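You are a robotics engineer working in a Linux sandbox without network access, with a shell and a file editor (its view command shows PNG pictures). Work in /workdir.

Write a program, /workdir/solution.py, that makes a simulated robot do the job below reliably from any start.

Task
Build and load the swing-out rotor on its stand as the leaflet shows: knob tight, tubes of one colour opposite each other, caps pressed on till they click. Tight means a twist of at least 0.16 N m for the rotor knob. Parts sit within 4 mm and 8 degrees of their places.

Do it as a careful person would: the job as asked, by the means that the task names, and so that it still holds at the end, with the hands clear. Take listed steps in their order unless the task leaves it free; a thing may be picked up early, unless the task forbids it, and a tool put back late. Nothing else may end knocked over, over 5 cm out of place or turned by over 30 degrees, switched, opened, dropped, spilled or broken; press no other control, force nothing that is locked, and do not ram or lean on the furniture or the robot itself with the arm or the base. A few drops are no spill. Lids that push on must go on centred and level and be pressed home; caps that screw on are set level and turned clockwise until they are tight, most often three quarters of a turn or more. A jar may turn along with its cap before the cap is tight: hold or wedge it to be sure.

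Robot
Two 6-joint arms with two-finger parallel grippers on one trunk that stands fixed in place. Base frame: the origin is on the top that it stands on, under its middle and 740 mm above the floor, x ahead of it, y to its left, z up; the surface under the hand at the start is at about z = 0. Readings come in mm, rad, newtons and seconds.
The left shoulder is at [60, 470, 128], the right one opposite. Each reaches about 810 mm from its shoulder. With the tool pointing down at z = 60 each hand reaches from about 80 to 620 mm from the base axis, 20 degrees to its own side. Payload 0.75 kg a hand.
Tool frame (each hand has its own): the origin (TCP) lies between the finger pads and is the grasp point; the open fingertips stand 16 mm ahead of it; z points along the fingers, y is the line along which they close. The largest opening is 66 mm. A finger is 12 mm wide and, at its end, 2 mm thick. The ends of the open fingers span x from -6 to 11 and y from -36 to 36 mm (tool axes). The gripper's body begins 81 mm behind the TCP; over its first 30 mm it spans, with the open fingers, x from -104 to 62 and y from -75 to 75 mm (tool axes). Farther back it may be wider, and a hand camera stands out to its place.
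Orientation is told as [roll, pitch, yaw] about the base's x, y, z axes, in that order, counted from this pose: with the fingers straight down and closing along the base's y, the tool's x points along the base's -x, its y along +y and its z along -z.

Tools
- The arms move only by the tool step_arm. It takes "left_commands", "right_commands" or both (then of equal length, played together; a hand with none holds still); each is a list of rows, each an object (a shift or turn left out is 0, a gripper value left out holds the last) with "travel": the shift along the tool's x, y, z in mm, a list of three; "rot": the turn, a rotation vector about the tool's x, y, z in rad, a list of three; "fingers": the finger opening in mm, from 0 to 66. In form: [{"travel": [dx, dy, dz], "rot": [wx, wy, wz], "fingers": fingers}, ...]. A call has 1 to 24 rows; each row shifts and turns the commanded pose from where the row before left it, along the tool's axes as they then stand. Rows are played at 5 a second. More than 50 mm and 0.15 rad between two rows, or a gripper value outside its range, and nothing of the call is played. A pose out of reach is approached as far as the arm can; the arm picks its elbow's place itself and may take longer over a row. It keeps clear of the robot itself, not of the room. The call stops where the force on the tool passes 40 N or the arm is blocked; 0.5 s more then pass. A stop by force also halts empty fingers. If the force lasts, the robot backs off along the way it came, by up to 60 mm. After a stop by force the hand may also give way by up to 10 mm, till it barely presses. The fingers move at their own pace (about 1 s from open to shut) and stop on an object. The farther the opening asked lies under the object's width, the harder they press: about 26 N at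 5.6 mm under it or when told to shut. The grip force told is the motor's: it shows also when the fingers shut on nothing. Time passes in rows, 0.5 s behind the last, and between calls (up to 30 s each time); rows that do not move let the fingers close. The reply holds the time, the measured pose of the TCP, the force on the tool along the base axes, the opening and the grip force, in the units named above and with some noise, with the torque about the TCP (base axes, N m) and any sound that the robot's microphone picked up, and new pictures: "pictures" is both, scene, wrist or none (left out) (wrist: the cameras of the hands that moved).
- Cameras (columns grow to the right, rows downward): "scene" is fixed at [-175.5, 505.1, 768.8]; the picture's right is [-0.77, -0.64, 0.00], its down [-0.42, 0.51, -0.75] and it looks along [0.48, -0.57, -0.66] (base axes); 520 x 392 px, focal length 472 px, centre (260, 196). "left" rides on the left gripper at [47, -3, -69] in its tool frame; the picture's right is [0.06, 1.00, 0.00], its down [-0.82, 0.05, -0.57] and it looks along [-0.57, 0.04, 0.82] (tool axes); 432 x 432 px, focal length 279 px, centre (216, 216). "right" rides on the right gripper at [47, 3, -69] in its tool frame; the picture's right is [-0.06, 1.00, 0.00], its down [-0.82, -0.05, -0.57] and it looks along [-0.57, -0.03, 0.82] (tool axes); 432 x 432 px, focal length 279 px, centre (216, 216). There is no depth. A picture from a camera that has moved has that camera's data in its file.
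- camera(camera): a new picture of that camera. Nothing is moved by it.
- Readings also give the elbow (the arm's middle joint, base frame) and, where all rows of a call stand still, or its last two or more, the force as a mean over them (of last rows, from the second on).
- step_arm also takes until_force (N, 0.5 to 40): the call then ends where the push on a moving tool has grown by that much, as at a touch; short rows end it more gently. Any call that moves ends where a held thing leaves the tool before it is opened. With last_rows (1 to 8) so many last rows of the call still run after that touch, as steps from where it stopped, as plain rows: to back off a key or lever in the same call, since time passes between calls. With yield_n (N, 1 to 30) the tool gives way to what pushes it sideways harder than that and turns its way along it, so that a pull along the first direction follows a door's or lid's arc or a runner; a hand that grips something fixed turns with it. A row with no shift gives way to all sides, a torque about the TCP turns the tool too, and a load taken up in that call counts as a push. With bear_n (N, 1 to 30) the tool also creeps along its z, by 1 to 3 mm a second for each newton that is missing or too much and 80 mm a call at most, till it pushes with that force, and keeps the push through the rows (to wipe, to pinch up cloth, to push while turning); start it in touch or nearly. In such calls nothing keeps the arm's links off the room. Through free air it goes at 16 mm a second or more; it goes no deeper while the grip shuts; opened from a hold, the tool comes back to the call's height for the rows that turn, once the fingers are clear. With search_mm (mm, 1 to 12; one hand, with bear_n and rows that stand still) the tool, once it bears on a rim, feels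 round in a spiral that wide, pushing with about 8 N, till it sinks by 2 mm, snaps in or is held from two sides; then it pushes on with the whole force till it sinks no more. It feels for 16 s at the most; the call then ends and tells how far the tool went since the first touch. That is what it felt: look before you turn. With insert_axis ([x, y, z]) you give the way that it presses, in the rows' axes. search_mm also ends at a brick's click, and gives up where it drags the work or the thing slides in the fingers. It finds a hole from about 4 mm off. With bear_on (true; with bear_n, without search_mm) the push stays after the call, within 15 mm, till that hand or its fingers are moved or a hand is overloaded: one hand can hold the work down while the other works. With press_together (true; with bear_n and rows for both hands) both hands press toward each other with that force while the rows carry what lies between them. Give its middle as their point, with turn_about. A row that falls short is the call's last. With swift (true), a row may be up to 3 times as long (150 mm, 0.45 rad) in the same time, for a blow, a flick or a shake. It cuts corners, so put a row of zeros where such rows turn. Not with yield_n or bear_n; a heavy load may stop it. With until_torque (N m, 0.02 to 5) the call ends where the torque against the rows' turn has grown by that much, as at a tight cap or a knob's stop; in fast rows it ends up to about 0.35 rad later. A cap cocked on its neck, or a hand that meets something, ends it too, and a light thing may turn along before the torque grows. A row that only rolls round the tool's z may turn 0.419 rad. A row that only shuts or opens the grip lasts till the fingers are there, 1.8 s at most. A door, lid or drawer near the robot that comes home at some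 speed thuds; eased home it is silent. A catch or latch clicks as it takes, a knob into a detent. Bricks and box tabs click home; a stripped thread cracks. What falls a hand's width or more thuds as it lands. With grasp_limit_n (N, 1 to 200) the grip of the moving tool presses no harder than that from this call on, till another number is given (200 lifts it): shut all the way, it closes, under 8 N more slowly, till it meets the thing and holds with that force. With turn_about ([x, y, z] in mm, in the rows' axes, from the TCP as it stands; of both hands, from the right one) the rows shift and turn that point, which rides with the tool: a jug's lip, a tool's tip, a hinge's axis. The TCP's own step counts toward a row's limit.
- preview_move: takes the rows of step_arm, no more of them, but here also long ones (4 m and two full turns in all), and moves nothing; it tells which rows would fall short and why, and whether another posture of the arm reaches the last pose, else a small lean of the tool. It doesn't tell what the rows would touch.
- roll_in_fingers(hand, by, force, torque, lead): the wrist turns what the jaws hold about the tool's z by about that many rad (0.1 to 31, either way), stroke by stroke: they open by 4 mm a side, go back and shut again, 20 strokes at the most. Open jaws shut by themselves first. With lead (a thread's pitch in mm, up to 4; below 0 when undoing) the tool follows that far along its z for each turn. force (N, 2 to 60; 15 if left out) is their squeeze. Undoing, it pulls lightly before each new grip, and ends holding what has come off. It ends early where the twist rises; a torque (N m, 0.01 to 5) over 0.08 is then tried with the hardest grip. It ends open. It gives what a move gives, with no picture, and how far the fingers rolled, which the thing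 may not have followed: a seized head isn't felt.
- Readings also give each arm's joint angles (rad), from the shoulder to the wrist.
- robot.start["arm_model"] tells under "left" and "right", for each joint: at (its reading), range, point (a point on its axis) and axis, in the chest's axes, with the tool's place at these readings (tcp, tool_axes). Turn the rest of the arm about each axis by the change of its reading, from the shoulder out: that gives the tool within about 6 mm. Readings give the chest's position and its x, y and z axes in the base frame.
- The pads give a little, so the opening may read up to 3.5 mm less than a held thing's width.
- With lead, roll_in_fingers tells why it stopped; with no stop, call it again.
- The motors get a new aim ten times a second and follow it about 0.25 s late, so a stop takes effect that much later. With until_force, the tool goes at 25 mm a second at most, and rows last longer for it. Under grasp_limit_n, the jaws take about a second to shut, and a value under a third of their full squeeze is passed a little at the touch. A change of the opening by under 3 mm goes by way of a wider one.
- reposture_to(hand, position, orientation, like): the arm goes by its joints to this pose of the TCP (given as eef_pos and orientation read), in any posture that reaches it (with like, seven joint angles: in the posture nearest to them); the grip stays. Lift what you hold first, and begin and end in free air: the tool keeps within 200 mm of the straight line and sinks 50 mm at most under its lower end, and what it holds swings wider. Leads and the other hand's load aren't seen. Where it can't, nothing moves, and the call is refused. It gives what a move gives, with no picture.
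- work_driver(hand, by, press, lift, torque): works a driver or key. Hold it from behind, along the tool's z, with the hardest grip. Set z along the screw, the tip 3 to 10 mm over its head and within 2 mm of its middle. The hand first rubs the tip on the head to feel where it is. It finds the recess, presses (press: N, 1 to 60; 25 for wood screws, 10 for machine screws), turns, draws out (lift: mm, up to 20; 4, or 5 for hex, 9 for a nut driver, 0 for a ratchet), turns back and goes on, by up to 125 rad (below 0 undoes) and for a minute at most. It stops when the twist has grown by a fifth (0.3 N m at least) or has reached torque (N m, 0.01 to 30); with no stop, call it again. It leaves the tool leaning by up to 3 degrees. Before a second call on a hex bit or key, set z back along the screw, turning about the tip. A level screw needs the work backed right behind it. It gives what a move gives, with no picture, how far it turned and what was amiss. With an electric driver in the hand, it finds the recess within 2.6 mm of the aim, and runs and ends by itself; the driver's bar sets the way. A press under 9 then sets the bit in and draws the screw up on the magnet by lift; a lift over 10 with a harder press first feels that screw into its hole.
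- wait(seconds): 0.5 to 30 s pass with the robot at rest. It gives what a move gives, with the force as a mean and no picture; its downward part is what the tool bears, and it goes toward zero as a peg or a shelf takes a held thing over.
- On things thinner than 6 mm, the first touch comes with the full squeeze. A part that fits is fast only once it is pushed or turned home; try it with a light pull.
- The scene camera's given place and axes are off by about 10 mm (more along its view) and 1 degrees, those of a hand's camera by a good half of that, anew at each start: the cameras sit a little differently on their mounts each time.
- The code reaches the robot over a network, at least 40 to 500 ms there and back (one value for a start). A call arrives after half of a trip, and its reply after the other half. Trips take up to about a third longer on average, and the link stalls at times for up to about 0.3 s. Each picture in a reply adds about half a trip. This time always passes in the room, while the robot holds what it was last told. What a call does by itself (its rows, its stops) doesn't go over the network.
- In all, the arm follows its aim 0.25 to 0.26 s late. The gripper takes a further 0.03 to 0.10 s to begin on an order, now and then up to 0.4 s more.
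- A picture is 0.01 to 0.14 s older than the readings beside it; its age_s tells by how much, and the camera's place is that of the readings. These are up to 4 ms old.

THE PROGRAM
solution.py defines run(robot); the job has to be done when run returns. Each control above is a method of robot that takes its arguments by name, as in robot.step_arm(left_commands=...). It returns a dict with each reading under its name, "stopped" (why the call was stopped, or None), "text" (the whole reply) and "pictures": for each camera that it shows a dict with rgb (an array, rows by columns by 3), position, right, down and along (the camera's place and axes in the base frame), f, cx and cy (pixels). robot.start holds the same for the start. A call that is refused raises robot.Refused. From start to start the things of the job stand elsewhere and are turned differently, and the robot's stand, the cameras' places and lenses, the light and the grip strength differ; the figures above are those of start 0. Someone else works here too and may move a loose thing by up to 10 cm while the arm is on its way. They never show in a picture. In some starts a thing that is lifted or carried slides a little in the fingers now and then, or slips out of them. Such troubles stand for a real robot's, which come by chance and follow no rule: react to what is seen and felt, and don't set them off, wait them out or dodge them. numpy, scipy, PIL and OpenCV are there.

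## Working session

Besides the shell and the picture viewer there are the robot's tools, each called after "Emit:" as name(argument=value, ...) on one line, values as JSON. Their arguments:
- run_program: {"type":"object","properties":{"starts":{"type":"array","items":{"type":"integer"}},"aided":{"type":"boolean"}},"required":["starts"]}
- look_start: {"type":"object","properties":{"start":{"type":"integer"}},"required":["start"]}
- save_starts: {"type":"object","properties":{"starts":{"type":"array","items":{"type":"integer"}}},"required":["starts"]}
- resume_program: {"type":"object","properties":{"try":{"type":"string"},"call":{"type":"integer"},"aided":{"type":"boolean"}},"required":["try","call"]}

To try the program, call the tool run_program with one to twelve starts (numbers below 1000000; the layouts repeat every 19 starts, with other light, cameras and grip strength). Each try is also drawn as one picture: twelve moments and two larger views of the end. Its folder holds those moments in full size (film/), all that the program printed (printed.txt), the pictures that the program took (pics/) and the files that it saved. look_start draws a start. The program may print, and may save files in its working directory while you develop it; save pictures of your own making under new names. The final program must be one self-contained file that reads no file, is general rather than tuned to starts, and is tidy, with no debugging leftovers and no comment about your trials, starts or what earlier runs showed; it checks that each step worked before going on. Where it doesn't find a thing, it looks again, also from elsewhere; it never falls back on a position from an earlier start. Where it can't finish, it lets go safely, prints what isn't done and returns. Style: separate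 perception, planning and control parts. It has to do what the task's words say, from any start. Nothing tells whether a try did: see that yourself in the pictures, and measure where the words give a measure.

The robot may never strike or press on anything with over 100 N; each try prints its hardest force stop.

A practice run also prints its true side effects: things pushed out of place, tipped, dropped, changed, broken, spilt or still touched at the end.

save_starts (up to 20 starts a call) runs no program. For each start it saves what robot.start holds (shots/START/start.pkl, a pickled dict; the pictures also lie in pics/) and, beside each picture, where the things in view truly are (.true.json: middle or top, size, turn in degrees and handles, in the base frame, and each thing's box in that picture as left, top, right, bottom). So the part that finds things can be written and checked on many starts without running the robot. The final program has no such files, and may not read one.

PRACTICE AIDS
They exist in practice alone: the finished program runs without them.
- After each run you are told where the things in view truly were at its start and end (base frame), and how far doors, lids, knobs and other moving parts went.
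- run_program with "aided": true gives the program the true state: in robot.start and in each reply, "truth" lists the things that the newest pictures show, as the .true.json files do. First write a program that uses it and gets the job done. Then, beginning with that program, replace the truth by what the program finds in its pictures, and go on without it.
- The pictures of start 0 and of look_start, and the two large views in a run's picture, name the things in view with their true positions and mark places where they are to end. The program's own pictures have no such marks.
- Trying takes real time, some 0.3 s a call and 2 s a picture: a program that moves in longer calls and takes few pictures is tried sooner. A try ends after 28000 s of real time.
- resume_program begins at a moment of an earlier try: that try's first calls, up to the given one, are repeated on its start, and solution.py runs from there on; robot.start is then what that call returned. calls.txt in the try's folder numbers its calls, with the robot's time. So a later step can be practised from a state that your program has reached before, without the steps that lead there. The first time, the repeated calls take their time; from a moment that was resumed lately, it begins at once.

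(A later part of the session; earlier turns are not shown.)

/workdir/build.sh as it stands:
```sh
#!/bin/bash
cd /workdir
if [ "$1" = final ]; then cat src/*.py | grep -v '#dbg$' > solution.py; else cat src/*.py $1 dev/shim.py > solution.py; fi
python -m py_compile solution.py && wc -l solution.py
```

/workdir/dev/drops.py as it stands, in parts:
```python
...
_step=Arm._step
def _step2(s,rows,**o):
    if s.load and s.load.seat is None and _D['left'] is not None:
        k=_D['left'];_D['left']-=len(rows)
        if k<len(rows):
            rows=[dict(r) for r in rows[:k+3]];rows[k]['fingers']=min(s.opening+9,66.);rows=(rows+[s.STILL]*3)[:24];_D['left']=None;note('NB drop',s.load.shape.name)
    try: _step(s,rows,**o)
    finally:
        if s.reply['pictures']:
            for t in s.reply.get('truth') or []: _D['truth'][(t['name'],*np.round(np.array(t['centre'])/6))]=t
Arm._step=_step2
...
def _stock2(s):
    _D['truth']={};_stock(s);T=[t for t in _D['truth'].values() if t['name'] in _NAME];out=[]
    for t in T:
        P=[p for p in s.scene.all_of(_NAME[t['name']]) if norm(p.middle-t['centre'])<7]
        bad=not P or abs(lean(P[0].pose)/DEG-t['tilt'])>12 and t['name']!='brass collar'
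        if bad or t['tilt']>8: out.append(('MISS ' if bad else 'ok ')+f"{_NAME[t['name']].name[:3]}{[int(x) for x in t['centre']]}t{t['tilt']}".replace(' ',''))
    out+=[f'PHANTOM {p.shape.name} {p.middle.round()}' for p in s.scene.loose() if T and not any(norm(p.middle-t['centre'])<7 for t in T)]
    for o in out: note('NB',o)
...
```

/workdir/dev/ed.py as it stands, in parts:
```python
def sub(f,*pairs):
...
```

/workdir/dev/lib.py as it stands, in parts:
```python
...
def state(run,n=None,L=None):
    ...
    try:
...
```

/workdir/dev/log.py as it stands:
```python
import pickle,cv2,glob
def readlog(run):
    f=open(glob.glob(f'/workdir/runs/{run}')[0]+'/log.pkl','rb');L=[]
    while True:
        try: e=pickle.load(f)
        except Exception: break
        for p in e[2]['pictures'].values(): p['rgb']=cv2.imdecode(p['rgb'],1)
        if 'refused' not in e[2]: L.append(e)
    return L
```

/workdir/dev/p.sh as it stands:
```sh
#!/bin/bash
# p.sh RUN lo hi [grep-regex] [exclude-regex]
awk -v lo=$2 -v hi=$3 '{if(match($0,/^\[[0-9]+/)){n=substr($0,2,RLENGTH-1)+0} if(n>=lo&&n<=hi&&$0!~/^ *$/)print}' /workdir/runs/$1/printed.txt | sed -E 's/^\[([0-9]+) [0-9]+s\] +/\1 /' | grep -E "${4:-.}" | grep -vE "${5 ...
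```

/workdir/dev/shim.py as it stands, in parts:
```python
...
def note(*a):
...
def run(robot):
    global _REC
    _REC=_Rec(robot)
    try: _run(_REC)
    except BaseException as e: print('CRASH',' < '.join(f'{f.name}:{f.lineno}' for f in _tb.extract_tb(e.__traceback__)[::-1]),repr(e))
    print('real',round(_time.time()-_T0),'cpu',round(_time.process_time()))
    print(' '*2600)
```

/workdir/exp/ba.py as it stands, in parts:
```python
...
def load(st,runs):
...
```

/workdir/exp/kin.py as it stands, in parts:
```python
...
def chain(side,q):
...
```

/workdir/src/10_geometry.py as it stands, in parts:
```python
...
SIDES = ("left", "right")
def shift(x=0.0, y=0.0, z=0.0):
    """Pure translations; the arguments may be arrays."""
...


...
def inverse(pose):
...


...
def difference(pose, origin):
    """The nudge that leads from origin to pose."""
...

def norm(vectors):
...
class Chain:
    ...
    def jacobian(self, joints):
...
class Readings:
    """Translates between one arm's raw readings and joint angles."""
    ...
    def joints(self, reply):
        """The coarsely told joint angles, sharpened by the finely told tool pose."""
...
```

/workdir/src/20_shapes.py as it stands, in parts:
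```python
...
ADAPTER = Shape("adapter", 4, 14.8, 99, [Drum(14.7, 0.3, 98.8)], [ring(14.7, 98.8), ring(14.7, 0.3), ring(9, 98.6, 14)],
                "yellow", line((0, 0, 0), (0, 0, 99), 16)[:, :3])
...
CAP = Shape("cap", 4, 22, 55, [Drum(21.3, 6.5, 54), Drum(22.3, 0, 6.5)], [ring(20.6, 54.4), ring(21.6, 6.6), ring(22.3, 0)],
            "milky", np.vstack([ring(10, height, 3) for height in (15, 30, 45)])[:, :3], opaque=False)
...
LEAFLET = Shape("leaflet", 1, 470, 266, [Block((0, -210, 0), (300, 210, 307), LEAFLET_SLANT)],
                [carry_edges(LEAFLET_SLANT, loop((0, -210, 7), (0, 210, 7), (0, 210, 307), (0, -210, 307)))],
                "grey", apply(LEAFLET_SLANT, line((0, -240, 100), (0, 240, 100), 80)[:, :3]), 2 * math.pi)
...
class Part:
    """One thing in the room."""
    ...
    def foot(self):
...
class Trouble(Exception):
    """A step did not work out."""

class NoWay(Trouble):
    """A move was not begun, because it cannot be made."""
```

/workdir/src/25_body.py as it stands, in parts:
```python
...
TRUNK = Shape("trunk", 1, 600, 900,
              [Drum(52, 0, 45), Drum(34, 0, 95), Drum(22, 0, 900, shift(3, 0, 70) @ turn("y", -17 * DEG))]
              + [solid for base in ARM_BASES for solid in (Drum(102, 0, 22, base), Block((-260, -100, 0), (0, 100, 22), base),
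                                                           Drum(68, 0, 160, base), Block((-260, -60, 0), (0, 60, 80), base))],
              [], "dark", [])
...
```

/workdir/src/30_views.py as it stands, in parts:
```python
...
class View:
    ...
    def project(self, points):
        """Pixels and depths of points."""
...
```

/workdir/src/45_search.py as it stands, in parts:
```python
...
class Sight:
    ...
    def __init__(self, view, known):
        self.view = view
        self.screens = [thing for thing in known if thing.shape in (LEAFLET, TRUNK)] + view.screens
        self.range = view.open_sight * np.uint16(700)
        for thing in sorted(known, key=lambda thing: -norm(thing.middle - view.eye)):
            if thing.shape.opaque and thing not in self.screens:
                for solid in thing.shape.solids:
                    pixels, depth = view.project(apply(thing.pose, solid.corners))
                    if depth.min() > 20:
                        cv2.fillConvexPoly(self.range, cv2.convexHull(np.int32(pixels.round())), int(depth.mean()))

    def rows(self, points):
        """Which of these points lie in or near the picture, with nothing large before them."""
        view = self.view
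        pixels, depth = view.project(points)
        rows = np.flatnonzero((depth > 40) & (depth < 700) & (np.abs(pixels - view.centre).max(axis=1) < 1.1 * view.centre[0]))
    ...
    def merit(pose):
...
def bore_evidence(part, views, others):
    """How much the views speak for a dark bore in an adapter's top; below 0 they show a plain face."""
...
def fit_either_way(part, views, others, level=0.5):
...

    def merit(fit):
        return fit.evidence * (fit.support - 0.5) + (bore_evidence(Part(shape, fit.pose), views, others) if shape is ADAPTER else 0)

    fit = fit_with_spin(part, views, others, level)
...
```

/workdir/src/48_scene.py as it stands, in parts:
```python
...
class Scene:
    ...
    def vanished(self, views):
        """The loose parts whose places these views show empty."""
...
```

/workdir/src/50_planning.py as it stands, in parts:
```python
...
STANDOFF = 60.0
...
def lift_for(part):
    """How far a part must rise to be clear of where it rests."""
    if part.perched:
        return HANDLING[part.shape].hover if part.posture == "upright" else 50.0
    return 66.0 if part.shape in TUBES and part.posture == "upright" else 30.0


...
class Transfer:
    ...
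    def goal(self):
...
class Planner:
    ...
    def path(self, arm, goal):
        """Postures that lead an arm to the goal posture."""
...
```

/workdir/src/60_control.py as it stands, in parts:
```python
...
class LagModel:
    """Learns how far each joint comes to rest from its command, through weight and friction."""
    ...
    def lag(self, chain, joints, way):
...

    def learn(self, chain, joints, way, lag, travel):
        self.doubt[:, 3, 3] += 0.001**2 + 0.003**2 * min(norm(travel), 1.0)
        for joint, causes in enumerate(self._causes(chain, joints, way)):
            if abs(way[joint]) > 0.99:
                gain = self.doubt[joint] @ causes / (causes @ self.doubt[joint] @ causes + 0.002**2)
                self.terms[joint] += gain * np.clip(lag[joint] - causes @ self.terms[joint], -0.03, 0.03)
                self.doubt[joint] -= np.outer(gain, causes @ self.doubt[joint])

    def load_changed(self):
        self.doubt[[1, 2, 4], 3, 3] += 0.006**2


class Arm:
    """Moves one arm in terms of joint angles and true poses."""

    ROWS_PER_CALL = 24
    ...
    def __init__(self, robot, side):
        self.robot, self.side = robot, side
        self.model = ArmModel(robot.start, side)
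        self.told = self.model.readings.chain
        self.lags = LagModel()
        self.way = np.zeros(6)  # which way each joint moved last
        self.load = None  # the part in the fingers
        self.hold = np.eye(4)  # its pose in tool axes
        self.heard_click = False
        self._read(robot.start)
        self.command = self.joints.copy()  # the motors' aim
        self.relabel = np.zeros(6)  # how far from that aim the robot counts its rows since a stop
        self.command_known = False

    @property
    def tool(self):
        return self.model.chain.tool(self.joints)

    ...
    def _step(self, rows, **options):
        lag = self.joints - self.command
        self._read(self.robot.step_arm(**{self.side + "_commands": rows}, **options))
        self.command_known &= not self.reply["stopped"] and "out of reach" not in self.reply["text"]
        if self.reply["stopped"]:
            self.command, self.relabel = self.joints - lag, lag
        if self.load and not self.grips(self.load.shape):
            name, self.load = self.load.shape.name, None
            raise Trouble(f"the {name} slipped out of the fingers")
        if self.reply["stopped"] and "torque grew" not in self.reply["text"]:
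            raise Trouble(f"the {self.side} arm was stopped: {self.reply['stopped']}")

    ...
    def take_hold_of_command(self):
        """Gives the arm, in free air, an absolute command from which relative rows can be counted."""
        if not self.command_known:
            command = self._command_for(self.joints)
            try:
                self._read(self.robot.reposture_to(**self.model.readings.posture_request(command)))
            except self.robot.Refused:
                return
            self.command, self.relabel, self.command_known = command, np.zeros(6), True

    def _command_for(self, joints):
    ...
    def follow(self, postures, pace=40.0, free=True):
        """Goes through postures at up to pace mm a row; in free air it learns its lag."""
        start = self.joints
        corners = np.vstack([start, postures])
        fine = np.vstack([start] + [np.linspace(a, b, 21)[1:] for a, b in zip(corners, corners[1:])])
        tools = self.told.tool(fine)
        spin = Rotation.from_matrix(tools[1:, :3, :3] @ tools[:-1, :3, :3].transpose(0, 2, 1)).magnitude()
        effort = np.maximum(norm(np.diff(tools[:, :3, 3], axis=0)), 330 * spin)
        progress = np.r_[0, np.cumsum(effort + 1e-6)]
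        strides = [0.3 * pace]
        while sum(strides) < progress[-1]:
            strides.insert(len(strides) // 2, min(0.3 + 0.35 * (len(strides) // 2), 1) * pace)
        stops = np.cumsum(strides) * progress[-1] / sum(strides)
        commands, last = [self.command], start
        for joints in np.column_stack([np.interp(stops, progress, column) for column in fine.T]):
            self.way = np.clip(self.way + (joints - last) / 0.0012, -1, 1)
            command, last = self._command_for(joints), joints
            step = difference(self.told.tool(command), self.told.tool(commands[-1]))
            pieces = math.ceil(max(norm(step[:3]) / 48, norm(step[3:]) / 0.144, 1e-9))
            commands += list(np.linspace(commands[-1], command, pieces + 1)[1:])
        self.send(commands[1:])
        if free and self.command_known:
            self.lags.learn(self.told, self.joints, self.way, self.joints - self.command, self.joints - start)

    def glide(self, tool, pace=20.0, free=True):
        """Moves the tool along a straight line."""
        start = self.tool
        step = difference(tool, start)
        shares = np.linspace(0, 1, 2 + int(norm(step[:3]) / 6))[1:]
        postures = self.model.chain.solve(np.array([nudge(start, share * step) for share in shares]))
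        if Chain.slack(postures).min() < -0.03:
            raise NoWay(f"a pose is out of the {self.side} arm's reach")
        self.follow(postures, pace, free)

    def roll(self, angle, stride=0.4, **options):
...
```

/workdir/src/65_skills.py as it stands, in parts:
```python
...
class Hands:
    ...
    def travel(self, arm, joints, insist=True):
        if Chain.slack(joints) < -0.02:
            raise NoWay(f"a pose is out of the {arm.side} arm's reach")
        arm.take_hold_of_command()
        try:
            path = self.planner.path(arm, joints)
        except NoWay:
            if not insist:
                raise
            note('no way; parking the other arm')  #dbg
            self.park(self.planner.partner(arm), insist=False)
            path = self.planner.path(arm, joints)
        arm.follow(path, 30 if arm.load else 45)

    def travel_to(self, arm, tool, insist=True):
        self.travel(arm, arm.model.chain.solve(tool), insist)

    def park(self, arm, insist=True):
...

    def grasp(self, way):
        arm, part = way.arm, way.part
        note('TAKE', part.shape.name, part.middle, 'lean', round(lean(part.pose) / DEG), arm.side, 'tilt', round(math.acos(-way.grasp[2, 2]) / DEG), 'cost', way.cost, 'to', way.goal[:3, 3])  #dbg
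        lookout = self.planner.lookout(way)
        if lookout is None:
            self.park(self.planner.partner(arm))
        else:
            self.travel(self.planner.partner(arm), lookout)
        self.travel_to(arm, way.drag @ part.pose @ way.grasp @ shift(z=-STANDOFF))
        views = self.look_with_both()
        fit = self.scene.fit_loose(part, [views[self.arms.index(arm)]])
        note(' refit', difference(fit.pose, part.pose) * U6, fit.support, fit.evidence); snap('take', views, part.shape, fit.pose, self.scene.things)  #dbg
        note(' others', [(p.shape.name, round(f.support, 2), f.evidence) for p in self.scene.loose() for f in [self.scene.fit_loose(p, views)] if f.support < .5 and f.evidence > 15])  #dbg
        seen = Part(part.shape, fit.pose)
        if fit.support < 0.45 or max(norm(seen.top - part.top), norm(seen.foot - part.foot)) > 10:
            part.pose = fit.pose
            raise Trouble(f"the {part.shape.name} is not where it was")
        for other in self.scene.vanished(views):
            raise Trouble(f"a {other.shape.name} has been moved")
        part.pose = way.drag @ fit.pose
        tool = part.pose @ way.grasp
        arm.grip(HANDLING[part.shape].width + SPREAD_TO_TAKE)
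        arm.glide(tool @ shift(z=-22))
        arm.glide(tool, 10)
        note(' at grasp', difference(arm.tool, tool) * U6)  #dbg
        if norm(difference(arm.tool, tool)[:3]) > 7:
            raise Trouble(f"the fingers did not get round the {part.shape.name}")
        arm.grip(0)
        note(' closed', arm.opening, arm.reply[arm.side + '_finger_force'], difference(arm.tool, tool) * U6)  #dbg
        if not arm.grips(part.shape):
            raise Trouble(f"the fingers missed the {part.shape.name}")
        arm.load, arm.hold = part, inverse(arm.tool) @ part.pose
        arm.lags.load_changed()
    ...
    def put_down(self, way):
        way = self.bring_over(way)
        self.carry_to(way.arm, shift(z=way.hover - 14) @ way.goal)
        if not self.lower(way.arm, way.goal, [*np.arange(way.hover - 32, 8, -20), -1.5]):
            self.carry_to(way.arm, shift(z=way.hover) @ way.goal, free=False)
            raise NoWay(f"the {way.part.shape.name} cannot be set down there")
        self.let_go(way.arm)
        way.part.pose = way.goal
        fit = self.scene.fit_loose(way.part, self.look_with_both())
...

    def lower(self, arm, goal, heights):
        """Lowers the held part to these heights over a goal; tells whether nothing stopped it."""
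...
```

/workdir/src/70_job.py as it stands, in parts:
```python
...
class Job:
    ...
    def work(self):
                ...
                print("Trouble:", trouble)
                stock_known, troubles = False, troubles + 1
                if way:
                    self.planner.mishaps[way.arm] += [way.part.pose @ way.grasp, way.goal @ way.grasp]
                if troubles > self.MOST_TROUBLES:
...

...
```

```bash
cd /workdir; cat dev/lagscan.py dev/ed.py; cat dev/lib.py; ls; ls tries 2>/dev/null | tail -30
```

```text
exec(open('/workdir/dev/lib.py').read())
def scan(run):
    f=open(f'runs/{run}/log.pkl','rb');L=[]
    try:
        while 1: e=pickle.load(f);e[2]['pictures']={};L.append(e)
    except Exception: pass
    R={s:Readings(L[0][2],s) for s in SIDES};f=open(f'runs/{run}/state.pkl','rb');bad={s:False for s in SIDES};out=[];hp=''
    try:
        while 1:
            S=pickle.load(f);n=S['n'];r=L[n][2]
            for s,a in zip(SIDES,S['arms']):
                q=np.delete(r[s+'_joint angles'],2)*R[s].signs;d=q-a['v']['command'];b=np.abs(d).max()>.07
                if b!=bad[s]: out.append(f"{n}{s[0]}"+(str(d.round(2)).replace('  ',' ')+('' if a['v']['command_known'] else 'U') if b else 'ok'));bad[s]=b
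            m=re.search('hardest press[^:]*: (\d+)',r['text'])
            if m and m.group(1)!=hp: hp=m.group(1);out.append(f'{n}PRESS{hp}')
    except EOFError: pass
    print(run,' '.join(out)[:900])
for p in sys.argv[1:]:
    for d in sorted(glob.glob('runs/'+p)): scan(os.path.basename(d))
def sub(f,*pairs):
    import glob
    f=glob.glob(f'/workdir/src/{f}*')[0] if f.isdigit() else f
    s=open(f).read()
    for a,b in zip(pairs[::2],pairs[1::2]):
        assert a in s,(f,a);s=s.replace(a,b)
    open(f,'w').write(s)
def between(f,a,b,new):
    import glob
    f=glob.glob(f'/workdir/src/{f}*')[0] if f.isdigit() else f
    s=open(f).read();i=s.index(a);j=s.index(b,i+1) if b else len(s)
    open(f,'w').write(s[:i]+new+s[j:])
import sys,glob,pickle,time,os
os.chdir('/workdir');sys.path[:0]=['dev','.','exp']
from log import readlog;from mont import mont
for f in sorted(glob.glob('src/*.py')): exec(compile(open(f).read(),f,'exec'))
np.set_printoptions(suppress=True,linewidth=200,precision=2)
def survey(st,cal=True):
    L=readlog(f'00[78]_start{st}');start=L[0][2]
    M={s:ArmModel(start,s) for s in SIDES}
    V=[View(M[s],e[2]) for e in L[1:] for s in e[2]['pictures']]
    T={}
    for e in L:
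        for t in e[2].get('truth') or []: T[(t['name'],tuple(t['centre']))]=t
    f=f'exp/c{st}.pkl';P=None
    if cal and os.path.exists(f):
        E,J,P=pickle.load(open(f,'rb'))
        for s in SIDES:M[s].set_errors(E[s])
        for v,j in zip(V,J):v.jitter=j;v.place()
    elif cal:
        lm=Landmarks(V);calibrate(list(M.values()),V,[lm],(20,10,5,3,2,1,1,.7,.5,.5,.5));P=lm.sure_points();pickle.dump(({s:M[s].errors for s in SIDES},[v.jitter for v in V],P),open(f,'wb'))
    for m in M.values(): learn_table_colour(m,V)
    return M,V,P,list(T.values())
NAME={'rotor':ROTOR,'brass collar':COLLAR,'rotor knob':KNOB,'rotor bucket':BUCKET,'tube adapter':ADAPTER,'red sample tube':TUBES[1],'blue sample tube':TUBES[0],'bucket cap':CAP}
def true_parts(T): return [Part(NAME[t['name']],shift(*t['centre'][:2],t['foot_top_z'][0])@turn('z',t['yaw']*DEG)) for t in T if t['tilt']<10]
def crop(v,parts,others=(),c=None,half=None,size=240,gam=.7,rot=False):
    p=parts[0];uv,d=v.project(p.middle if c is None else np.array(c,float));h=(half or p.size*1.15)*v.focal/d;k=size/2/h
    A=np.array([[k,0,size/2-k*uv[0]],[0,k,size/2-k*uv[1]]])
    im=cv2.warpAffine(v.rgb,A,(size,size),flags=cv2.INTER_CUBIC);im=(255*(im/255.)**gam).astype(np.uint8)
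    for p,col in zip(parts,[(255,0,0),(0,255,0),(255,0,255),(0,255,255)]*9):
        for q in visible_outline(p.shape,p.pose,v,in_the_way(p,others,v))[1]: cv2.circle(im,tuple(np.round((A@np.r_[q,1])*16).astype(int).tolist()),12,col,-1,cv2.LINE_AA,4)
    return im[::-1,::-1].copy()
def full(v,parts,others=(),k=1.5,gam=.7):
    im=cv2.resize(v.rgb,None,fx=k,fy=k,interpolation=cv2.INTER_CUBIC);im=(255*(im/255.)**gam).astype(np.uint8)
    for p,col in zip(parts,[(255,0,0),(0,255,0),(255,0,255),(0,255,255)]*9):
        for q in visible_outline(p.shape,p.pose,v,in_the_way(p,others,v))[1]: cv2.circle(im,tuple(np.round(((q+.5)*k-.5)*16).astype(int).tolist()),12,col,-1,cv2.LINE_AA,4)
    return im[::-1,::-1].copy()
def show(ims,cols,f='v/m.jpg'): mont(ims,f,cols,1)
SH={s.name:s for s in (STAND,ROTOR,COLLAR,KNOB,BUCKET,ADAPTER,CAP,RACK,LEAFLET,WALL,TRUNK)+TUBES}
class Fake:
    def __init__(s,st): s.start=pickle.load(open(f'shots/{st}/start.pkl','rb'))
def world(st):
    E,J,K=pickle.load(open(f'exp/k{st}.pkl','rb'));r=Fake(st);A=[Arm(r,s) for s in SIDES]
    for a in A: a.model.set_errors(E[a.side])
    return A,[Part(SH[n],p) for n,p in K]+[Part(TRUNK,np.eye(4))]
U6=np.array([1,1,1,1/DEG,1/DEG,1/DEG])
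def note(*a): print(*a)
def snap(*a): pass
def state(run,n=None,L=None):
    L=L or readlog(run);f=open(glob.glob(f'runs/{run}')[0]+'/state.pkl','rb');S={}
    try:
        while n is None or S.get('n')!=n: S.update(pickle.load(f))
    except EOFError: pass
    S['start']=L[0][2];s=open('dev/shim.py').read();exec(s[s.index('def _restore'):s.index('_T0=_time')],globals())
    class R: start=dict(L[S['n']][2])
    j=_restore(R(),S);j.L=L;j.n=S['n'];return j
def views_at(j,*calls): return [View(a.model,j.L[c][2]) for c in calls for a in j.arms if a.side in j.L[c][2]['pictures']]
import re
def events(run,what,kind='held'):
    """(call, k) of each such note while a part matching `what` is handled"""
    cur='';out=[];k=0
    for l in open(f'runs/{run}/printed.txt'):
        m=re.match(r'\[(\d+) \d+s\] +(\S+) (.*)',l)
        if not m: continue
        if m.group(2)=='TAKE': cur=m.group(3);k=0
        elif m.group(2)==kind and re.match(what,cur): out.append((int(m.group(1)),k));k+=1
    return out
def hitcrop(v,p,others,size=380,c=None,half=None):
    uv,d=v.project(p.middle if c is None else np.array(c,float));h=min((half or p.size*1.15)*v.focal/d,216);uv=np.clip(uv,h,432-h);k=size/2/h
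    A=np.array([[k,0,size/2-k*uv[0]],[0,k,size/2-k*uv[1]]]);im=cv2.warpAffine(v.rgb,A,(size,size),flags=cv2.INTER_CUBIC);im=(255*(im/255.)**.7).astype(np.uint8)
    pts,px,nr=visible_outline(p.shape,p.pose,v,in_the_way(p,others,v))
    if len(pts):
        sc=v.focal/np.median(norm(pts-v.eye));o,cl=edge_offsets(v,px,nr,1.5+.5*sc);g=cl*np.exp(-(o/(.9+.3*sc))**2)
        for q,w in zip(px,g): cv2.circle(im,tuple(np.round((A@np.r_[q,1])*16).astype(int).tolist()),22,(0,255,0) if w>.6 else (255,255,0) if w>.3 else (255,0,255),-1,cv2.LINE_AA,4)
    return im[::-1,::-1].copy()
def views_between(j,lo,hi):
    V=[]
    for e in j.L[lo:hi+1]:
        if e[2]['pictures']:
            for a in j.arms: a._read(e[2])
            for a in j.arms:
                if a.side in e[2]['pictures']: v=View(a.model,e[2]);v.screens=[j.planner.partner(a).balls];V.append(v)
    return V
def plog(k=0.3): print(*[str(e).replace('np.float64','') for e in LOG if e[7]>k],sep='\n');LOG.clear()
__pycache__
bak
build.sh
dev
exp
mont.py
pics
runs
shots
solution.py
src
start0
tagm.py
v
```

```bash
cd /workdir; export OMP_NUM_THREADS=1; python dev/lagscan.py '018*' '017*' '019*' | cut -c1-420; df -h . | tail -1; du -sh runs
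```

```text
018_start38 336r[-0.  -0.02 0.07 -0.  -0.04 0. ] 339rok 405l[ 0.01 -0.02 0.08 0.01 -0.02 0.02] 414lok 620l[-0.  -0.03 0.09 0.  -0.03 -0. ] 623lok
018_start40 
018_start42 
018_start45 
018_start46 
018_start47 
018_start50 153l[ 0.  0.07 -0.01 -0.01 0.02 0.01] 154lok
018_start54 688r[ 0.09 -0.02 0.01 -0.02 0.03 0.08] 690rok 923r[ 0.08 -0.  0.02 0.  0.01 0.09] 929rok
018_start55 
018_start56 
017_start16 
019_start57 410r[ 0.07 -0.19 0.27 0.06 -0.09 -0.44] 416rok 536r[-0.15 -0.27 0.2  0.  0.02 0.44] 559l[-0.01 -0.02 0.07 -0.  -0.03 0.01] 561lok 574rok 628l[ 0.  -0.02 0.08 -0.  -0.03 -0.01] 630lok
019_start58 110r[-0.04 0.09 -0.11 0.  0.05 0.5 ] 117PRESS51 119rok 454r[-0.36 -0.4  0.48 0.12 0.08 -1.21] 459rok 790r[-0.05 0.  -0.01 -0.12 0.03 0.07] 794rok 871r[-0.06 0.  -0.02 -0.14 0.03 0.08] 875rok 953r[-0.05 0.01 -0.01 -0.1  0.03 0.05] 957rok 1034r[-0.05 0.  -0.01 -0.14 0.03 0.08] 1038rok 1116r[-0.05 0.01 -0.01 -0.12 0.04 0.06] 1120rok 1191r[-0.01 -0.03 0.07 0.01 -0.02 -0.02] 1193rok 1198r[-0.05 0.  -0.01 -0.13
019_start59 150r[-0.21 0.2 -0.22 0.16 0.11 -1.76] 155rok 351l[ 0.33 -0.16 0.48 -0.17 0.29 1.37] 355lok 768r[-0.06 -0.2  0.3  0.02 -0.06 -0.1 ] 774rok 857r[-0.  0.02 0.13 -0.  -0.11 0.01] 950rok 1187r[ 0.23 0.14 -0.43 0.11 0.25 -0.29] 1192rok
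019_start60 241r[ 0.28 -0.11 0.07 -0.  0.06 -0.17] 351rok 394r[ 0.17 0.02 0.  0.02 -0.01 -0.03] 677rok 792r[ 0.13 0.15 -0.3  0.09 0.18 -0.29] 799rok 1006r[ 0.05 -0.15 -0.21 -0.  0.24 0.04] 1012rok 1361r[-0.15 -0.22 0.36 -0.01 -0.1 -0.77] 1367rok 1614r[-0.27 -0.29 0.33 -0.  -0.01 -0.81] 1621rok
019_start61 240r[-0.02 -0.03 -0.03 0.  0.07 -0.02] 253rok 255r[-0.03 -0.08 0.04 -0.01 0.07 0.07] 305rok 307r[-0.01 -0.02 -0.01 0.02 0.06 0.08] 405rok 409r[-0.  -0.02 0.01 0.  0.05 0.08]U 414rok 667r[-0.25 0.36 -0.1  0.  -0.25 -1.7 ] 675rok 835r[ 0.2  0.28 -0.33 0.01 0.09 -0.51] 842rok 1185r[-0.39 0.2  0.23 -0.01 -0.38 1.42] 1190rok
019_start62 89r[-0.2  0.32 -0.83 -0.08 0.49 0.45] 94rok 813r[-0.19 -0.14 0.12 -0.  0.1  0.16] 908PRESS32 1854l[ 0.  -0.05 0.13 -0.01 -0.04 -0.01] 1875lok 1974rok
019_start63 90r[-0.04 0.18 -0.14 -0.  -0.02 -0.94] 98rok 427r[ 0.08 0.05 -0.03 -0.  0.01 0.06] 429rok
019_start64 131r[ 0.09 -0.02 -0.11 -0.02 0.13 0.12] 268rok 585r[ 0.45 -0.26 0.41 0.  -0.09 -0.56] 590PRESS76 592rok 751r[ 0.06 -0.04 0.08 -0.  -0.01 -0.67] 792rok 844r[ 0.01 0.03 0.1  0.  -0.09 0.64] 853rok 937l[-0.01 -0.  0.08 -0.  -0.02 0.01] 939lok 1064r[-0.27 -0.2  0.11 -0.  0.12 -0.26] 1071rok 1166l[-0.01 -0.01 0.08 -0.02 -0.03 -0. ] 1170lok 1194l[-0.01 -0.01 0.08 -0.01 -0.03 -0. ] 1196lok 1276l[-0.  -0.02 0.08 
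019_start65 89r[-0.51 0.22 -0.69 -0.01 0.49 -1.37] 94rok 232r[-0.15 0.09 0.2 -0.01 -0.25 1.37] 237PRESS65 239rok 489l[ 0.07 -0.16 0.27 0.04 -0.  -0.24]
019_start66 
/dev/vda        252G  8.0G   74G  10% /
6.6G	runs/workdir/dev/lagscan.py:14: SyntaxWarning: invalid escape sequence '\d'
  m=re.search('hardest press[^:]*: (\d+)',r['text'])
```

```bash
cd /workdir; export OMP_NUM_THREADS=1; cat > dev/innov.py <<'E'
exec(open('/workdir/dev/lib.py').read())
A=[]
def scan(run):
    f=open(f'runs/{run}/log.pkl','rb');L=[]
    try:
        while 1: e=pickle.load(f);e[2]['pictures']={};L.append(e)
    except Exception: pass
    R={s:Readings(L[0][2],s) for s in SIDES};f=open(f'runs/{run}/state.pkl','rb');P=None
    try:
        while 1:
            S=pickle.load(f);n=S['n'];r=L[n][2]
            for i,(s,a) in enumerate(zip(SIDES,S['arms'])):
                if P and not np.array_equal(a['terms'],P['arms'][i]['terms']):
                    q=np.delete(r[s+'_joint angles'],2)*R[s].signs;m=LagModel();m.terms=P['arms'][i]['terms']
                    d=q-a['v']['command']-m.lag(R[s].chain,q,a['v']['way']);t=R[s].chain.jacobian(q)@d
                    A.append((run,n,s,S['things'][a['load']][0] if a['load'] is not None else '-',d,t,q))
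            P=S
    except EOFError: pass
for p in sys.argv[1:]:
    for d in sorted(glob.glob('runs/'+p)): scan(os.path.basename(d))
for k in sorted({a[3] for a in A}):
    D=np.array([np.r_[np.abs(a[4])*1000,norm(a[5][:3]),norm(a[5][3:])*1000] for a in A if a[3]==k]);print(k,len(D),*[np.percentile(D,p,axis=0).round(0) for p in (90,99,100)])
for a in sorted(A,key=lambda a:-np.abs(a[4]).max())[:25]: print(a[0],a[1],a[2],a[3],(a[4]*1000).round(),a[5][:3].round(),a[6].round(2))
E
python dev/innov.py '018*'
```

```text
- 2110 [ 6.  8. 12.  8.  9.  9.  4. 12.] [20. 16. 27. 17. 17. 23.  8. 21.] [86. 26. 44. 27. 32. 74. 16. 36.]
adapter 171 [ 7. 23. 17.  5.  9. 10.  9. 22.] [12. 31. 33.  9. 15. 15. 17. 40.] [12. 38. 35. 10. 17. 18. 22. 52.]
blue tube 73 [ 6. 29. 29.  4. 14. 10. 11. 20.] [12. 39. 42. 11. 25. 17. 14. 27.] [16. 39. 45. 11. 27. 19. 14. 27.]
bucket 218 [ 7. 25. 20.  4. 10.  9. 13. 31.] [11. 37. 34.  7. 20. 14. 23. 45.] [12. 42. 72. 12. 41. 18. 30. 47.]
cap 183 [ 6. 24. 19.  4.  9. 10. 13. 27.] [11. 31. 37.  8. 21. 16. 19. 41.] [14. 36. 65.  9. 35. 23. 20. 43.]
collar 61 [ 8. 22. 17.  5.  9. 11. 13. 30.] [11. 32. 35.  9. 17. 16. 19. 42.] [13. 37. 43. 10. 25. 16. 21. 43.]
knob 62 [ 7. 25. 17.  4. 10. 10. 16. 37.] [10. 40. 23.  7. 13. 13. 22. 44.] [12. 43. 23.  7. 15. 14. 23. 46.]
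red tube 93 [ 7. 28. 25.  6. 14. 10. 12. 20.] [12. 41. 43. 11. 24. 16. 15. 25.] [15. 48. 65. 11. 33. 16. 16. 33.]
rotor 74 [ 9. 38. 25.  7. 14. 11. 21. 37.] [12. 48. 52. 13. 28. 15. 30. 62.] [13. 50. 80. 16. 32. 16. 31. 63.]
018_start54 688 right - [ 86. -12.  -2. -22.  31.  74.] [-2.  1.  1.] [ 0.23 -1.23  2.54 -0.3   1.6   0.96]
018_start47 146 right rotor [ -8.  -7.  80.  -4. -32.  -2.] [  2. -11. -24.] [ 1.08  1.01  0.61  0.06  1.03 -0.1 ]
018_start54 923 right - [63. -2.  3.  1. 10. 74.] [-0.  3. -0.] [-0.16 -1.01  2.23 -0.16  2.05  2.13]
018_start38 336 right bucket [  6. -37.  72.  -1. -41.   0.] [-4. -0. -1.] [ 1.    0.73  0.53  0.04  1.88 -2.09]
018_start38 620 left red tube [  1. -27.  65.   2. -33.   1.] [-0.  3. -5.] [-1.    0.61  0.59 -0.08  1.61  0.12]
018_start40 668 right cap [  3.  30. -65.  -2.  35.  -2.] [-0.  2.  2.] [ 0.94  0.76  0.45  0.01  1.73 -0.14]
018_start50 153 left rotor [  2.  50. -42.  -6.  26.  12.] [  2.  -2. -21.] [-1.08  0.86  0.64  0.03  0.93 -0.14]
018_start38 624 left red tube [ -2.  48. -39.   1.  24.  -8.] [  2.  -5. -15.] [-1.    0.53  0.78 -0.09  1.46  0.12]
018_start40 692 right cap [ -0.  17. -47.   1.  25.  -5.] [1. 1. 4.] [ 0.8   0.73  0.51 -0.13  1.75 -2.42]
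018_start54 169 left rotor [ 4. 47. 22. -0. -6.  2.] [ -6.   7. -29.] [-0.61  0.61  1.26  0.01  1.31 -2.33]
018_start47 552 right blue tube [  3.  24. -45.  -1.  27.   2.] [1. 2. 1.] [ 0.68  0.6   0.61  0.01  1.77 -0.02]
018_start54 191 right rotor [-9. 45. 15.  1. -0.  3.] [  3.  -8. -28.] [ 1.38  0.7   1.1   0.04  1.37 -2.36]
018_start38 405 left - [ -1. -17.  44.   3. -20.  11.] [-1.  0. -4.] [-0.75  0.68  0.47 -0.55  1.7   0.92]
018_start50 154 left rotor [  1. -44.  25.   3.  -6.  -3.] [-0.  4. 20.] [-1.08  0.89  0.44  0.03  1.09 -0.13]
018_start54 816 left - [43.  5. -7. -9.  7. 40.] [ 4. -1.  2.] [-1.69 -0.94  2.4  -0.13  1.52  0.68]
018_start47 127 right knob [ -5.  43. -12.   0.   8. -10.] [  1.  -4. -21.] [ 0.8   0.87  0.78 -0.02  1.5  -0.72]
018_start50 189 right collar [ -5.  14. -43.  -6.  25.  -4.] [6. 1. 7.] [ 0.59  0.22  1.53  0.46  1.16 -1.17]
018_start54 790 right - [  3.  25. -42.  16.  23.  -4.] [5. 5. 1.] [ 0.45  0.23  1.62 -0.51  1.03  1.21]
018_start54 930 right - [-42.  12.  -3.  -1. -14. -42.] [14.  5. -1.] [ 1.5  -0.42  2.35  0.47  0.74 -0.85]
018_start38 340 right bucket [ -2.  42. -35.  -1.  21.   0.] [  3.   1. -12.] [ 0.99  0.73  0.6   0.03  1.84 -2.11]
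018_start42 493 right red tube [ -6. -41.  41.   0. -16. -11.] [ 3. -5. 10.] [ 1.46  0.69  0.68  0.09  1.43 -0.04]
018_start54 346 left - [ -1. -17.  41.   4. -25.   4.] [-3.  2. -7.] [-0.48 -0.18  1.55  0.02  1.79 -0.02]
018_start40 538 right blue tube [ -7. -30.  41.  -3. -25.  -2.] [ 3. -5.  5.] [ 1.28  0.57  0.96  0.    1.06 -0.04]
018_start55 108 left rotor [-13.  40.   2.  -4.  -5.   3.] [ -6.  -5. -20.] [-0.68  0.47  1.6   0.62  1.   -1.55]
018_start40 513 right blue tube [ -3. -39.  38.  -2. -12.  -2.] [ 1. -5. 12.] [ 1.32  0.79  0.54 -0.02  1.27 -0.01]
```

```bash
cd /workdir; export OMP_NUM_THREADS=1; cat >> dev/innov.py <<'E'
print()
for a in A:
    if a[0]==A[0][0] and 290<a[1]<375: print(a[1],a[2],a[3],(a[4]*1000).round(),a[5][:3].round())
E
python dev/innov.py '018_start42' | tail -32
```

```text
292 right - [ 0. -2.  3.  2. -3.  4.] [-0. -0. -0.]
294 right bucket [-6. -0. 25.  1. -9. -9.] [-0. -6. -7.]
295 right bucket [-0. -9. -9.  3. 12. -2.] [-1. -1.  7.]
298 right bucket [ -4. -16.  11.   1.  -8.  -3.] [ 0. -2.  4.]
299 right bucket [-3.  9. -9.  2.  5. -9.] [ 2.  0. -1.]
306 right - [-2. -3.  6. -0. -6.  2.] [ 1. -1. -1.]
310 left - [-0. -5.  4.  9. -0. -3.] [-0.  1.  0.]
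311 right - [ 2. -1. -3.  5. -0. -2.] [-1.  1.  1.]
315 right - [ 0.  0. -2.  4.  3. -1.] [-1.  0.  1.]
316 right - [ 1.  1. -2. -0.  1. -6.] [-0.  0. -0.]
318 right bucket [-1.  4. 20.  0. -1. -2.] [-1. -5. -8.]
319 right bucket [-3. -1. -2.  4. -3.  4.] [1. 0. 1.]
322 right bucket [-4.  3. -5.  2.  8.  1.] [ 1. -1.  0.]
323 right bucket [-1. 10. -5. -4.  7.  6.] [ 1. -0. -3.]
330 right - [-1. -5.  7. -1. -8.  2.] [ 0. -0.  0.]
334 left - [ -1.   6. -12. -14.   8.  10.] [-3. -1. -1.]
335 right - [ 2.  3. -5. -0.  2. -1.] [1. 1. 1.]
339 right - [-0.  6.  1. -1. -0. -1.] [-0. -0. -1.]
340 right - [ 2. -3.  0.  1.  3. -6.] [-1.  0.  1.]
342 right bucket [ 1. 10. 21.  1. -5. -3.] [-5. -2. -8.]
344 right bucket [-3.  0.  2.  2. -3. -0.] [ 1. -0. -1.]
347 right bucket [-7.  1. -4.  1.  8. -1.] [ 2. -2.  1.]
348 right bucket [-0.  4.  2. -4. -6.  7.] [ 1.  0. -2.]
355 right - [ 1. -4.  1.  1.  1. -1.] [-1. -0.  1.]
360 left - [ -3.  -6.  14.   9. -14.   0.] [ 0. -1. -2.]
361 right - [ 5. -3. -1. -2. -2. -0.] [-0.  1.  1.]
365 right - [ 0.  2.  0.  0. -1. -9.] [ 0.  0. -1.]
366 right - [-2.  3. -3.  4.  6. -9.] [-0.  0. -0.]
368 right bucket [ 1. 16. 23. -2. -5.  5.] [ -5.  -4. -11.]
369 right bucket [ 1. -4.  3. -2. -4. -3.] [-0. -0.  0.]
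372 right bucket [-2.  3. -3.  3.  5. -2.] [ 0. -0.  0.]
373 right bucket [-3.  3. -5. -1.  3. -4.] [ 1. -0.  0.]
```

```bash
cd /workdir; export OMP_NUM_THREADS=1; cat > /tmp/t.py <<'E'
exec(open('/workdir/dev/lib.py').read())
run='018_start42'
f=open(f'runs/{run}/log.pkl','rb');L=[]
try:
    while 1: e=pickle.load(f);e[2]['pictures']={};L.append(e)
except Exception: pass
R={s:Readings(L[0][2],s) for s in SIDES};f=open(f'runs/{run}/state.pkl','rb')
while 1:
    S=pickle.load(f);n=S['n'];r=L[n][2]
    if n>357: break
    if n>=314 and 'right_commands' in L[n][1]:
        s='right';a=S['arms'][1];q=R[s].joints(r);m=LagModel();m.terms=a['terms'];c=R[s].chain;rows=L[n][1]['right_commands']
        print(n,len(rows),rows[0].get('fingers',''),c.tool(q)[:3,3].round(1),'lag',((q-a['v']['command'])*1000).round(),'pred',(1000*m.lag(c,q,a['v']['way'])).round()[[1,2,4]],a['v']['way'].round(1)[[1,2,4]],r['right_force'])
E
python /tmp/t.py
```

```text
314 2 54.0 [199.7   4.3 152. ] lag [-3.  9. 15.  0.  1.  7.] pred [ 5.  5. -2.] [ 1.  1. -1.] [-2.5, -8.6, -2.3]
315 5  [200.4   2.9 112.7] lag [6. 6. 2. 3. 1. 7.] pred [ 5.  3. -1.] [ 1.  1. -1.] [-0.8, 1.8, 2.5]
316 5  [200.7   2.8  90.5] lag [ 7.  6.  2. -2.  1.  2.] pred [6. 3. 0.] [ 1.  1. -1.] [-0.3, 2.1, 1.6]
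317 2 0.0 [201.3   2.3  89. ] lag [ 5.  7.  7. -1. -3.  2.] pred [32. 20. -4.] [-1. -1.  1.] [-0.8, -0.7, 3.6]
318 5  [201.    1.  116.9] lag [ 7. 35. 23. -2. -1.  4.] pred [35.  5.  2.] [-1.  1. -1.] [-0.3, -0.2, -4.9]
319 17  [ 367.3 -138.1  203.8] lag [ 4. 32.  4.  2. -1.  9.] pred [31.  4. -0.] [-1.  1. -1.] [6.5, 6.6, 0.5]
321 1  [ 367.2 -138.4  203.8] lag [ 3. 31.  5.  2. -1.  8.] pred [31.  4. -0.] [-1.  1. -1.] [4.9, 6.6, 1.7]
322 3  [ 365.5 -138.6  195.9] lag [-4. 34. -2.  1.  8.  9.] pred [33.  1.  4.] [-1.  1. -1.] [5.8, 7.1, 1.2]
323 3  [ 365.3 -137.7  188.4] lag [ 2. 35. -6. -1. 10.  4.] pred [27. -2.  7.] [-0.4  1.  -1. ] [4.9, 6.1, 1.2]
324 5  [ 365.1 -138.1  170.5] lag [ 5. 25.  7.  4. -3. -7.] pred [10. -2.  7.] [ 1.  1. -1.] [6.2, 5.7, 0.9]
325 8  [ 366.6 -138.3  124.8] lag [ 5.  9. -3. -0.  6. -5.] pred [10. -3.  7.] [ 1.  1. -1.] [1.3, 1.1, 1.0]
326 5  [ 366.1 -138.7  108.8] lag [ 5.  6.  2. -2.  3. -2.] pred [10. -3.  7.] [ 1.  1. -1.] [0.5, 0.9, 1.4]
328 1  [ 366.1 -138.8  108.5] lag [ 4.  6.  3. -2.  2. -2.] pred [10. -3.  7.] [ 1.  1. -1.] [1.4, 0.7, 3.4]
329 2 49.1 [ 365.7 -138.8  108. ] lag [ 4.  8.  3.  1.  3. -1.] pred [35. 15.  3.] [-1. -1.  1.] [0.1, 0.0, 1.7]
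330 6  [ 365.  -139.7  168. ] lag [ 4. 29. 23. -2. -5. -1.] pred [30. 22. -4.] [-1. -1.  1.] [-0.9, -0.2, -3.3]
331 2 66.0 [ 365.2 -139.5  169.4] lag [ 4. 28. 20. -3. -3. -1.] pred [30. 22. -4.] [-1. -1.  1.] [-0.2, -0.1, -3.5]
333 1  [ 365.5 -139.5  170.1] lag [ 3. 28. 18. -1. -2. -1.] pred [30. 22. -4.] [-1. -1.  1.] [-0.2, -0.6, -2.7]
335 16  [ 234.4 -372.5  151.2] lag [ 6. 13. -1. -2.  2. -6.] pred [12. -0.  2.] [-1.  1. -1.] [4.0, 1.8, 1.2]
337 1  [ 233.7 -373.2  150.6] lag [ 4. 11.  2. -3.  3. -6.] pred [12. -0.  2.] [-1.  1. -1.] [3.0, 2.2, 1.6]
338 2 54.0 [ 233.4 -373.4  150.6] lag [ 4.  8.  4. -3.  1. -5.] pred [-1. -0.  2.] [ 1.  1. -1.] [3.3, 1.6, 0.9]
339 5  [ 233.7 -373.5  110.7] lag [-6.  5. -1. -2.  2.  6.] pred [ 3. -1.  2.] [ 1.  1. -1.] [2.4, -0.2, 2.3]
340 5  [ 233.4 -373.4   90.5] lag [-5.  1. -2. -2.  7.  1.] pred [ 2. -2.  4.] [ 1.  1. -1.] [1.1, 0.1, 1.7]
341 2 0.0 [ 233.5 -373.4   89.9] lag [-4. -0.  1. -4.  1.  1.] pred [15. 16.  0.] [-1. -1.  1.] [1.1, -1.0, 6.0]
342 5  [ 232.4 -373.8  119.8] lag [-4. 11. 20. -3.  0.  6.] pred [-1.  2.  5.] [ 1.  1. -1.] [0.1, -1.0, -4.0]
343 24  [ 223.3 -145.2  219.7] lag [-7.  2. 25. -0.  1.  5.] pred [4. 2. 5.] [ 1.  1. -1.] [-2.4, -4.8, -3.8]
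344 2  [ 221.  -138.7  204.5] lag [-8.  4.  4.  1.  0.  7.] pred [4. 3. 1.] [ 1.  1. -1.] [0.7, 0.9, 1.7]
346 1  [ 220.4 -139.7  202.5] lag [-7.  4. 10. -0. -1.  6.] pred [4. 3. 1.] [ 1.  1. -1.] [1.2, 1.6, 1.0]
347 2  [ 220.3 -139.7  197.7] lag [-5.  6.  0.  1.  8.  7.] pred [5. 2. 5.] [ 1.  1. -1.] [0.3, 0.6, 1.5]
348 3  [ 221.1 -139.   187.8] lag [ 3.  7.  5. -3. -1.  5.] pred [6. 3. 2.] [ 1.  1. -1.] [0.4, 1.2, 1.2]
349 4  [ 221.  -139.4  175.3] lag [ 5.  3.  4. -6.  0. -6.] pred [6. 3. 2.] [ 1.  1. -1.] [-0.2, 1.4, 1.4]
350 9  [ 221.2 -139.6  126.3] lag [ 4.  4.  6. -3.  1. -4.] pred [6. 3. 2.] [ 1.  1. -1.] [0.1, -0.9, 0.8]
351 5  [ 221.7 -138.8  111.4] lag [ 4.  3.  4. -3. -0.  6.] pred [6. 3. 2.] [ 1.  1. -1.] [-1.4, 0.2, 0.8]
353 1  [ 221.7 -139.   111. ] lag [ 3.  3.  5. -2. -1.  4.] pred [6. 3. 2.] [ 1.  1. -1.] [0.2, 1.1, 4.0]
354 2 49.2 [ 222.  -138.9  110.5] lag [ 3.  3.  7. -3. -5.  4.] pred [27. 21. -2.] [-1. -1.  1.] [0.9, 1.7, 1.4]
355 6  [ 220.6 -139.6  171.6] lag [ 4. 23. 22. -2. -2.  4.] pred [23. 22. -2.] [-1. -1.  1.] [0.0, -0.7, -4.1]
356 2 66.0 [ 221.1 -139.6  172.3] lag [ 3. 22. 20. -0. -1.  2.] pred [23. 22. -2.] [-1. -1.  1.] [-0.2, -0.4, -4.7]
```

```bash
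cd /workdir; export OMP_NUM_THREADS=1; cat > /tmp/e.py <<'E'
exec(open('/workdir/dev/ed.py').read())
sub('20','''class NoWay(Trouble):
    """A move was not begun, because it cannot be made."""
''','''class NoWay(Trouble):
    """A move was not begun, because it cannot be made."""


class Slip(Trouble):
    """The held part has left the fingers."""


class Outdated(Trouble):
    """A part was found to rest otherwise than planned for; nothing else has changed."""
''')
sub('60','''    def learn(self, chain, joints, way, lag, travel):''','''    def surprise(self, chain, joints, way, lag):
        """How far a lag puts the hand from where it was expected."""
        miss = chain.jacobian(joints) @ (lag - self.lag(chain, joints, way))
        return max(norm(miss[:3]), 250 * norm(miss[3:]))

    def learn(self, chain, joints, way, lag, travel):''',
'''        self.doubt[[1, 2, 4], 3, 3] += 0.006**2
''','''        self.doubt[[1, 2, 4], 3, 3] += 0.006**2

    def command_renewed(self):
        self.terms[:, 3] = 0
        self.doubt[:, 3, 3] += 0.006**2
''',
'''        self.command_known = False

    @property
    def tool''','''        self.command_known = False
        self.command_fresh = False  # no move has been made since it was given

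    @property
    def tool''',
'''raise Trouble(f"the {name} slipped out of the fingers")''','''raise Slip(f"the {name} slipped out of the fingers")''',
'''            command = self._command_for(self.joints)
            try:''','''            self.lags.command_renewed()
            command = self._command_for(self.joints)
            try:''',
'''            self.command, self.relabel, self.command_known = command, np.zeros(6), True
''','''            self.command, self.relabel = command, np.zeros(6)
            self.command_known = self.command_fresh = True
''',
'''            step = difference(self.told.tool(command), self.told.tool(commands[-1]))
''','''            step = difference(*self.told.tool(np.array([command, commands[-1]]) + self.relabel))
''',
'''        if free and self.command_known:
            self.lags.learn(self.told, self.joints, self.way, self.joints - self.command, self.joints - start)
''','''        if free and self.command_known:
            self._learn_lag(self.joints - start)

    def _learn_lag(self, travel):
        """Learns from where the arm came to rest, unless the robot has evidently altered the command."""
        state = self.told, self.joints, self.way, self.joints - self.command
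        if self.lags.surprise(*state) > 7: note('SURPRISE', self.side, self.lags.surprise(*state), self.command_fresh, bool(self.load))  #dbg
        if self.command_fresh or self.lags.surprise(*state) < (12 if self.load else 8):
            self.lags.learn(*state, travel)
        else:
            self.command_known = False
        self.command_fresh = False
''')
sub('45','''        self.screens = [thing for thing in known if thing.shape in (LEAFLET, TRUNK)] + view.screens
''','''        self.screens = [thing for thing in known if thing.shape in (LEAFLET, TRUNK)]
''','''int(depth.mean()))
''','''int(depth.mean()))
        for balls in view.screens:
            for pixel, depth, radius in zip(*view.project(balls.centres), balls.radii):
                if depth > radius + 20:
                    cv2.circle(self.range, pixel.round().astype(int).tolist(), round(view.focal * radius / depth), 0, -1)
''',
'''    def merit(fit):
        return fit.evidence * (fit.support - 0.5) + (bore_evidence(Part(shape, fit.pose), views, others) if shape is ADAPTER else 0)
''','''    def merit(fit):
        return bore_evidence(Part(shape, fit.pose), views, others) if shape is ADAPTER else fit.evidence * (fit.support - 0.5)
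''')
sub('50','''if part.posture == "upright" else 50.0''','''if part.posture != "lying" else 50.0''')
sub('65','''        arm.follow(path, 30 if arm.load else 45)
''','''        arm.follow(path, 30 if arm.load else 45)
        if not arm.command_known:
            arm.take_hold_of_command()
            arm.follow([joints])
''',
'''        if fit.support < 0.45 or max(norm(seen.top - part.top), norm(seen.foot - part.foot)) > 10:
            part.pose = fit.pose
            raise Trouble(f"the {part.shape.name} is not where it was")
        for other in self.scene.vanished(views):
            raise Trouble(f"a {other.shape.name} has been moved")
''','''        if fit.support < 0.45 or norm(seen.middle - part.middle) > 10:
            part.pose = fit.pose
            raise Trouble(f"the {part.shape.name} is not where it was")
        for other in self.scene.vanished(views):
            raise Trouble(f"a {other.shape.name} has been moved")
        if norm(seen.top - part.top) > 14:
            part.pose = fit.pose
            raise Outdated(f"the {part.shape.name} points another way")
''',
'''        arm.glide(tool @ shift(z=-22))
        arm.glide(tool, 10)
''','''        self.close_in(arm, tool)
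''',
'''    def grasp(self, way):''','''    def close_in(self, arm, tool):
        """Brings the open fingers round a part, once they are well lined up before it."""
        for _ in range(3):
            arm.glide(tool @ shift(z=-22))
            if norm((inverse(tool) @ arm.tool)[:2, 3]) < 4:
                break
            note('NB lined up badly', (inverse(tool) @ arm.tool)[:3, 3])  #dbg
            arm.glide(tool @ shift(z=-STANDOFF))
            arm.take_hold_of_command()
        arm.glide(tool, 10)

    def grasp(self, way):''',
'''        if not self.lower(way.arm, way.goal, [*np.arange(way.hover - 32, 8, -20), -1.5]):
''','''        self.lower(way.arm, way.goal, [*np.arange(way.hover - 32, 8, -20), -1.5])
        if way.part.foot[2] > way.goal[2, 3] + 14:
''')
sub('70','''                stock_known, troubles = False, troubles + 1
                if way:
''','''                stock_known, troubles = isinstance(trouble, Outdated), troubles + 1
                if isinstance(trouble, Slip) and way.part.seat is None:
                    self.scene.things.remove(way.part)
                elif way and not stock_known:
''')
sub('dev/drops.py','''            rows=[dict(r) for r in rows[:k+3]]''','''            cut=s.joints-s.command;rows=[dict(r) for r in rows[:k+3]]''',
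'''def _step2(s,rows,**o):
''','''def _step2(s,rows,**o):
    cut=None
''',
'''    finally:
''','''    finally:
        if cut is not None: s.reply=dict(s.reply,stopped='drop');s.command=s.joints-cut;s.command_known=False
''',
'''norm(p.middle-t['centre'])<7]''','''norm(p.middle-t['centre'])<13]''',
'''if T and not any(norm(p.middle-t['centre'])<7 for''','''if T and p.shape is not CAP and not any(norm(p.middle-t['centre'])<13 for''')
sub('dev/shim.py',"'cpu',round(_time.process_time()))","'cpu',round(_time.process_time()),'MB',__import__('resource').getrusage(0).ru_maxrss//1024)")
E
python /tmp/e.py; ./build.sh; W=200 dev/p.sh 019_start65 85 230 'missing|STOCK|NB|Trouble|TAKE' | cut -c1-260
```

```text
2614 solution.py
88 NB drop bucket
Trouble: the bucket slipped out of the fingers
170 missing ['bucket'] [('bucket', 331, -222, 18, 87, (0.41), (0.36)), ('bucket', 327, -218, 18, 89, (0.53), (0.13))]
177 missing ['bucket'] [('bucket', 333, -220, 18, 90, (0.42), (0.37)), ('bucket', 333, -222, 13, 95, (0.44), (0.36))]
183 missing ['bucket'] [('bucket', 333, -220, 18, 90, (0.42), (0.37))]
189 missing ['bucket'] [('bucket', 333, -220, 18, 90, (0.42), (0.37)), ('bucket', 333, -222, 13, 95, (0.44), (0.36)), ('bucket', 98, 396, 119, 88, (0.38), (0.33))]
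196 missing ['bucket'] [('bucket', 333, -220, 18, 90, (0.42), (0.37)), ('bucket', 333, -221, 19, 88, (0.4), (0.35))]
202 missing ['bucket'] [('bucket', 333, -222, 17, 87, (0.43), (0.37)), ('bucket', 333, -220, 18, 90, (0.42), (0.37))]
210 missing ['bucket'] [('bucket', 333, -220, 18, 90, (0.42), (0.37)), ('bucket', 333, -222, 13, 95, (0.44), (0.36))]
216 missing ['bucket'] [('bucket', 333, -221, 18, 88, (0.43), (0.38)), ('bucket', 329, -219, 19, 90, (0.48), (0.35))]
222 STOCK [('adapter', 220, -199, 50, 0), ('adapter', 244, -286, 49, 0), ('adapter', 239, -407, 50, 0), ('adapter', 233, -485, 49, 0), ('bucket', 332, -297, 45, 0), ('bucket', 116, -22, 45, 0), ('buck
222 NB MISS buc[324,-219,19]t90
222 NB PHANTOM cap [ 298. -184.   27.]
222 NB PHANTOM cap [ 403. -460.   28.]
222 TAKE cap (297.9 -184.3 27.3) lean 0 right tilt 0 cost 1.11 to (126.0 -152.0 0.0)
```

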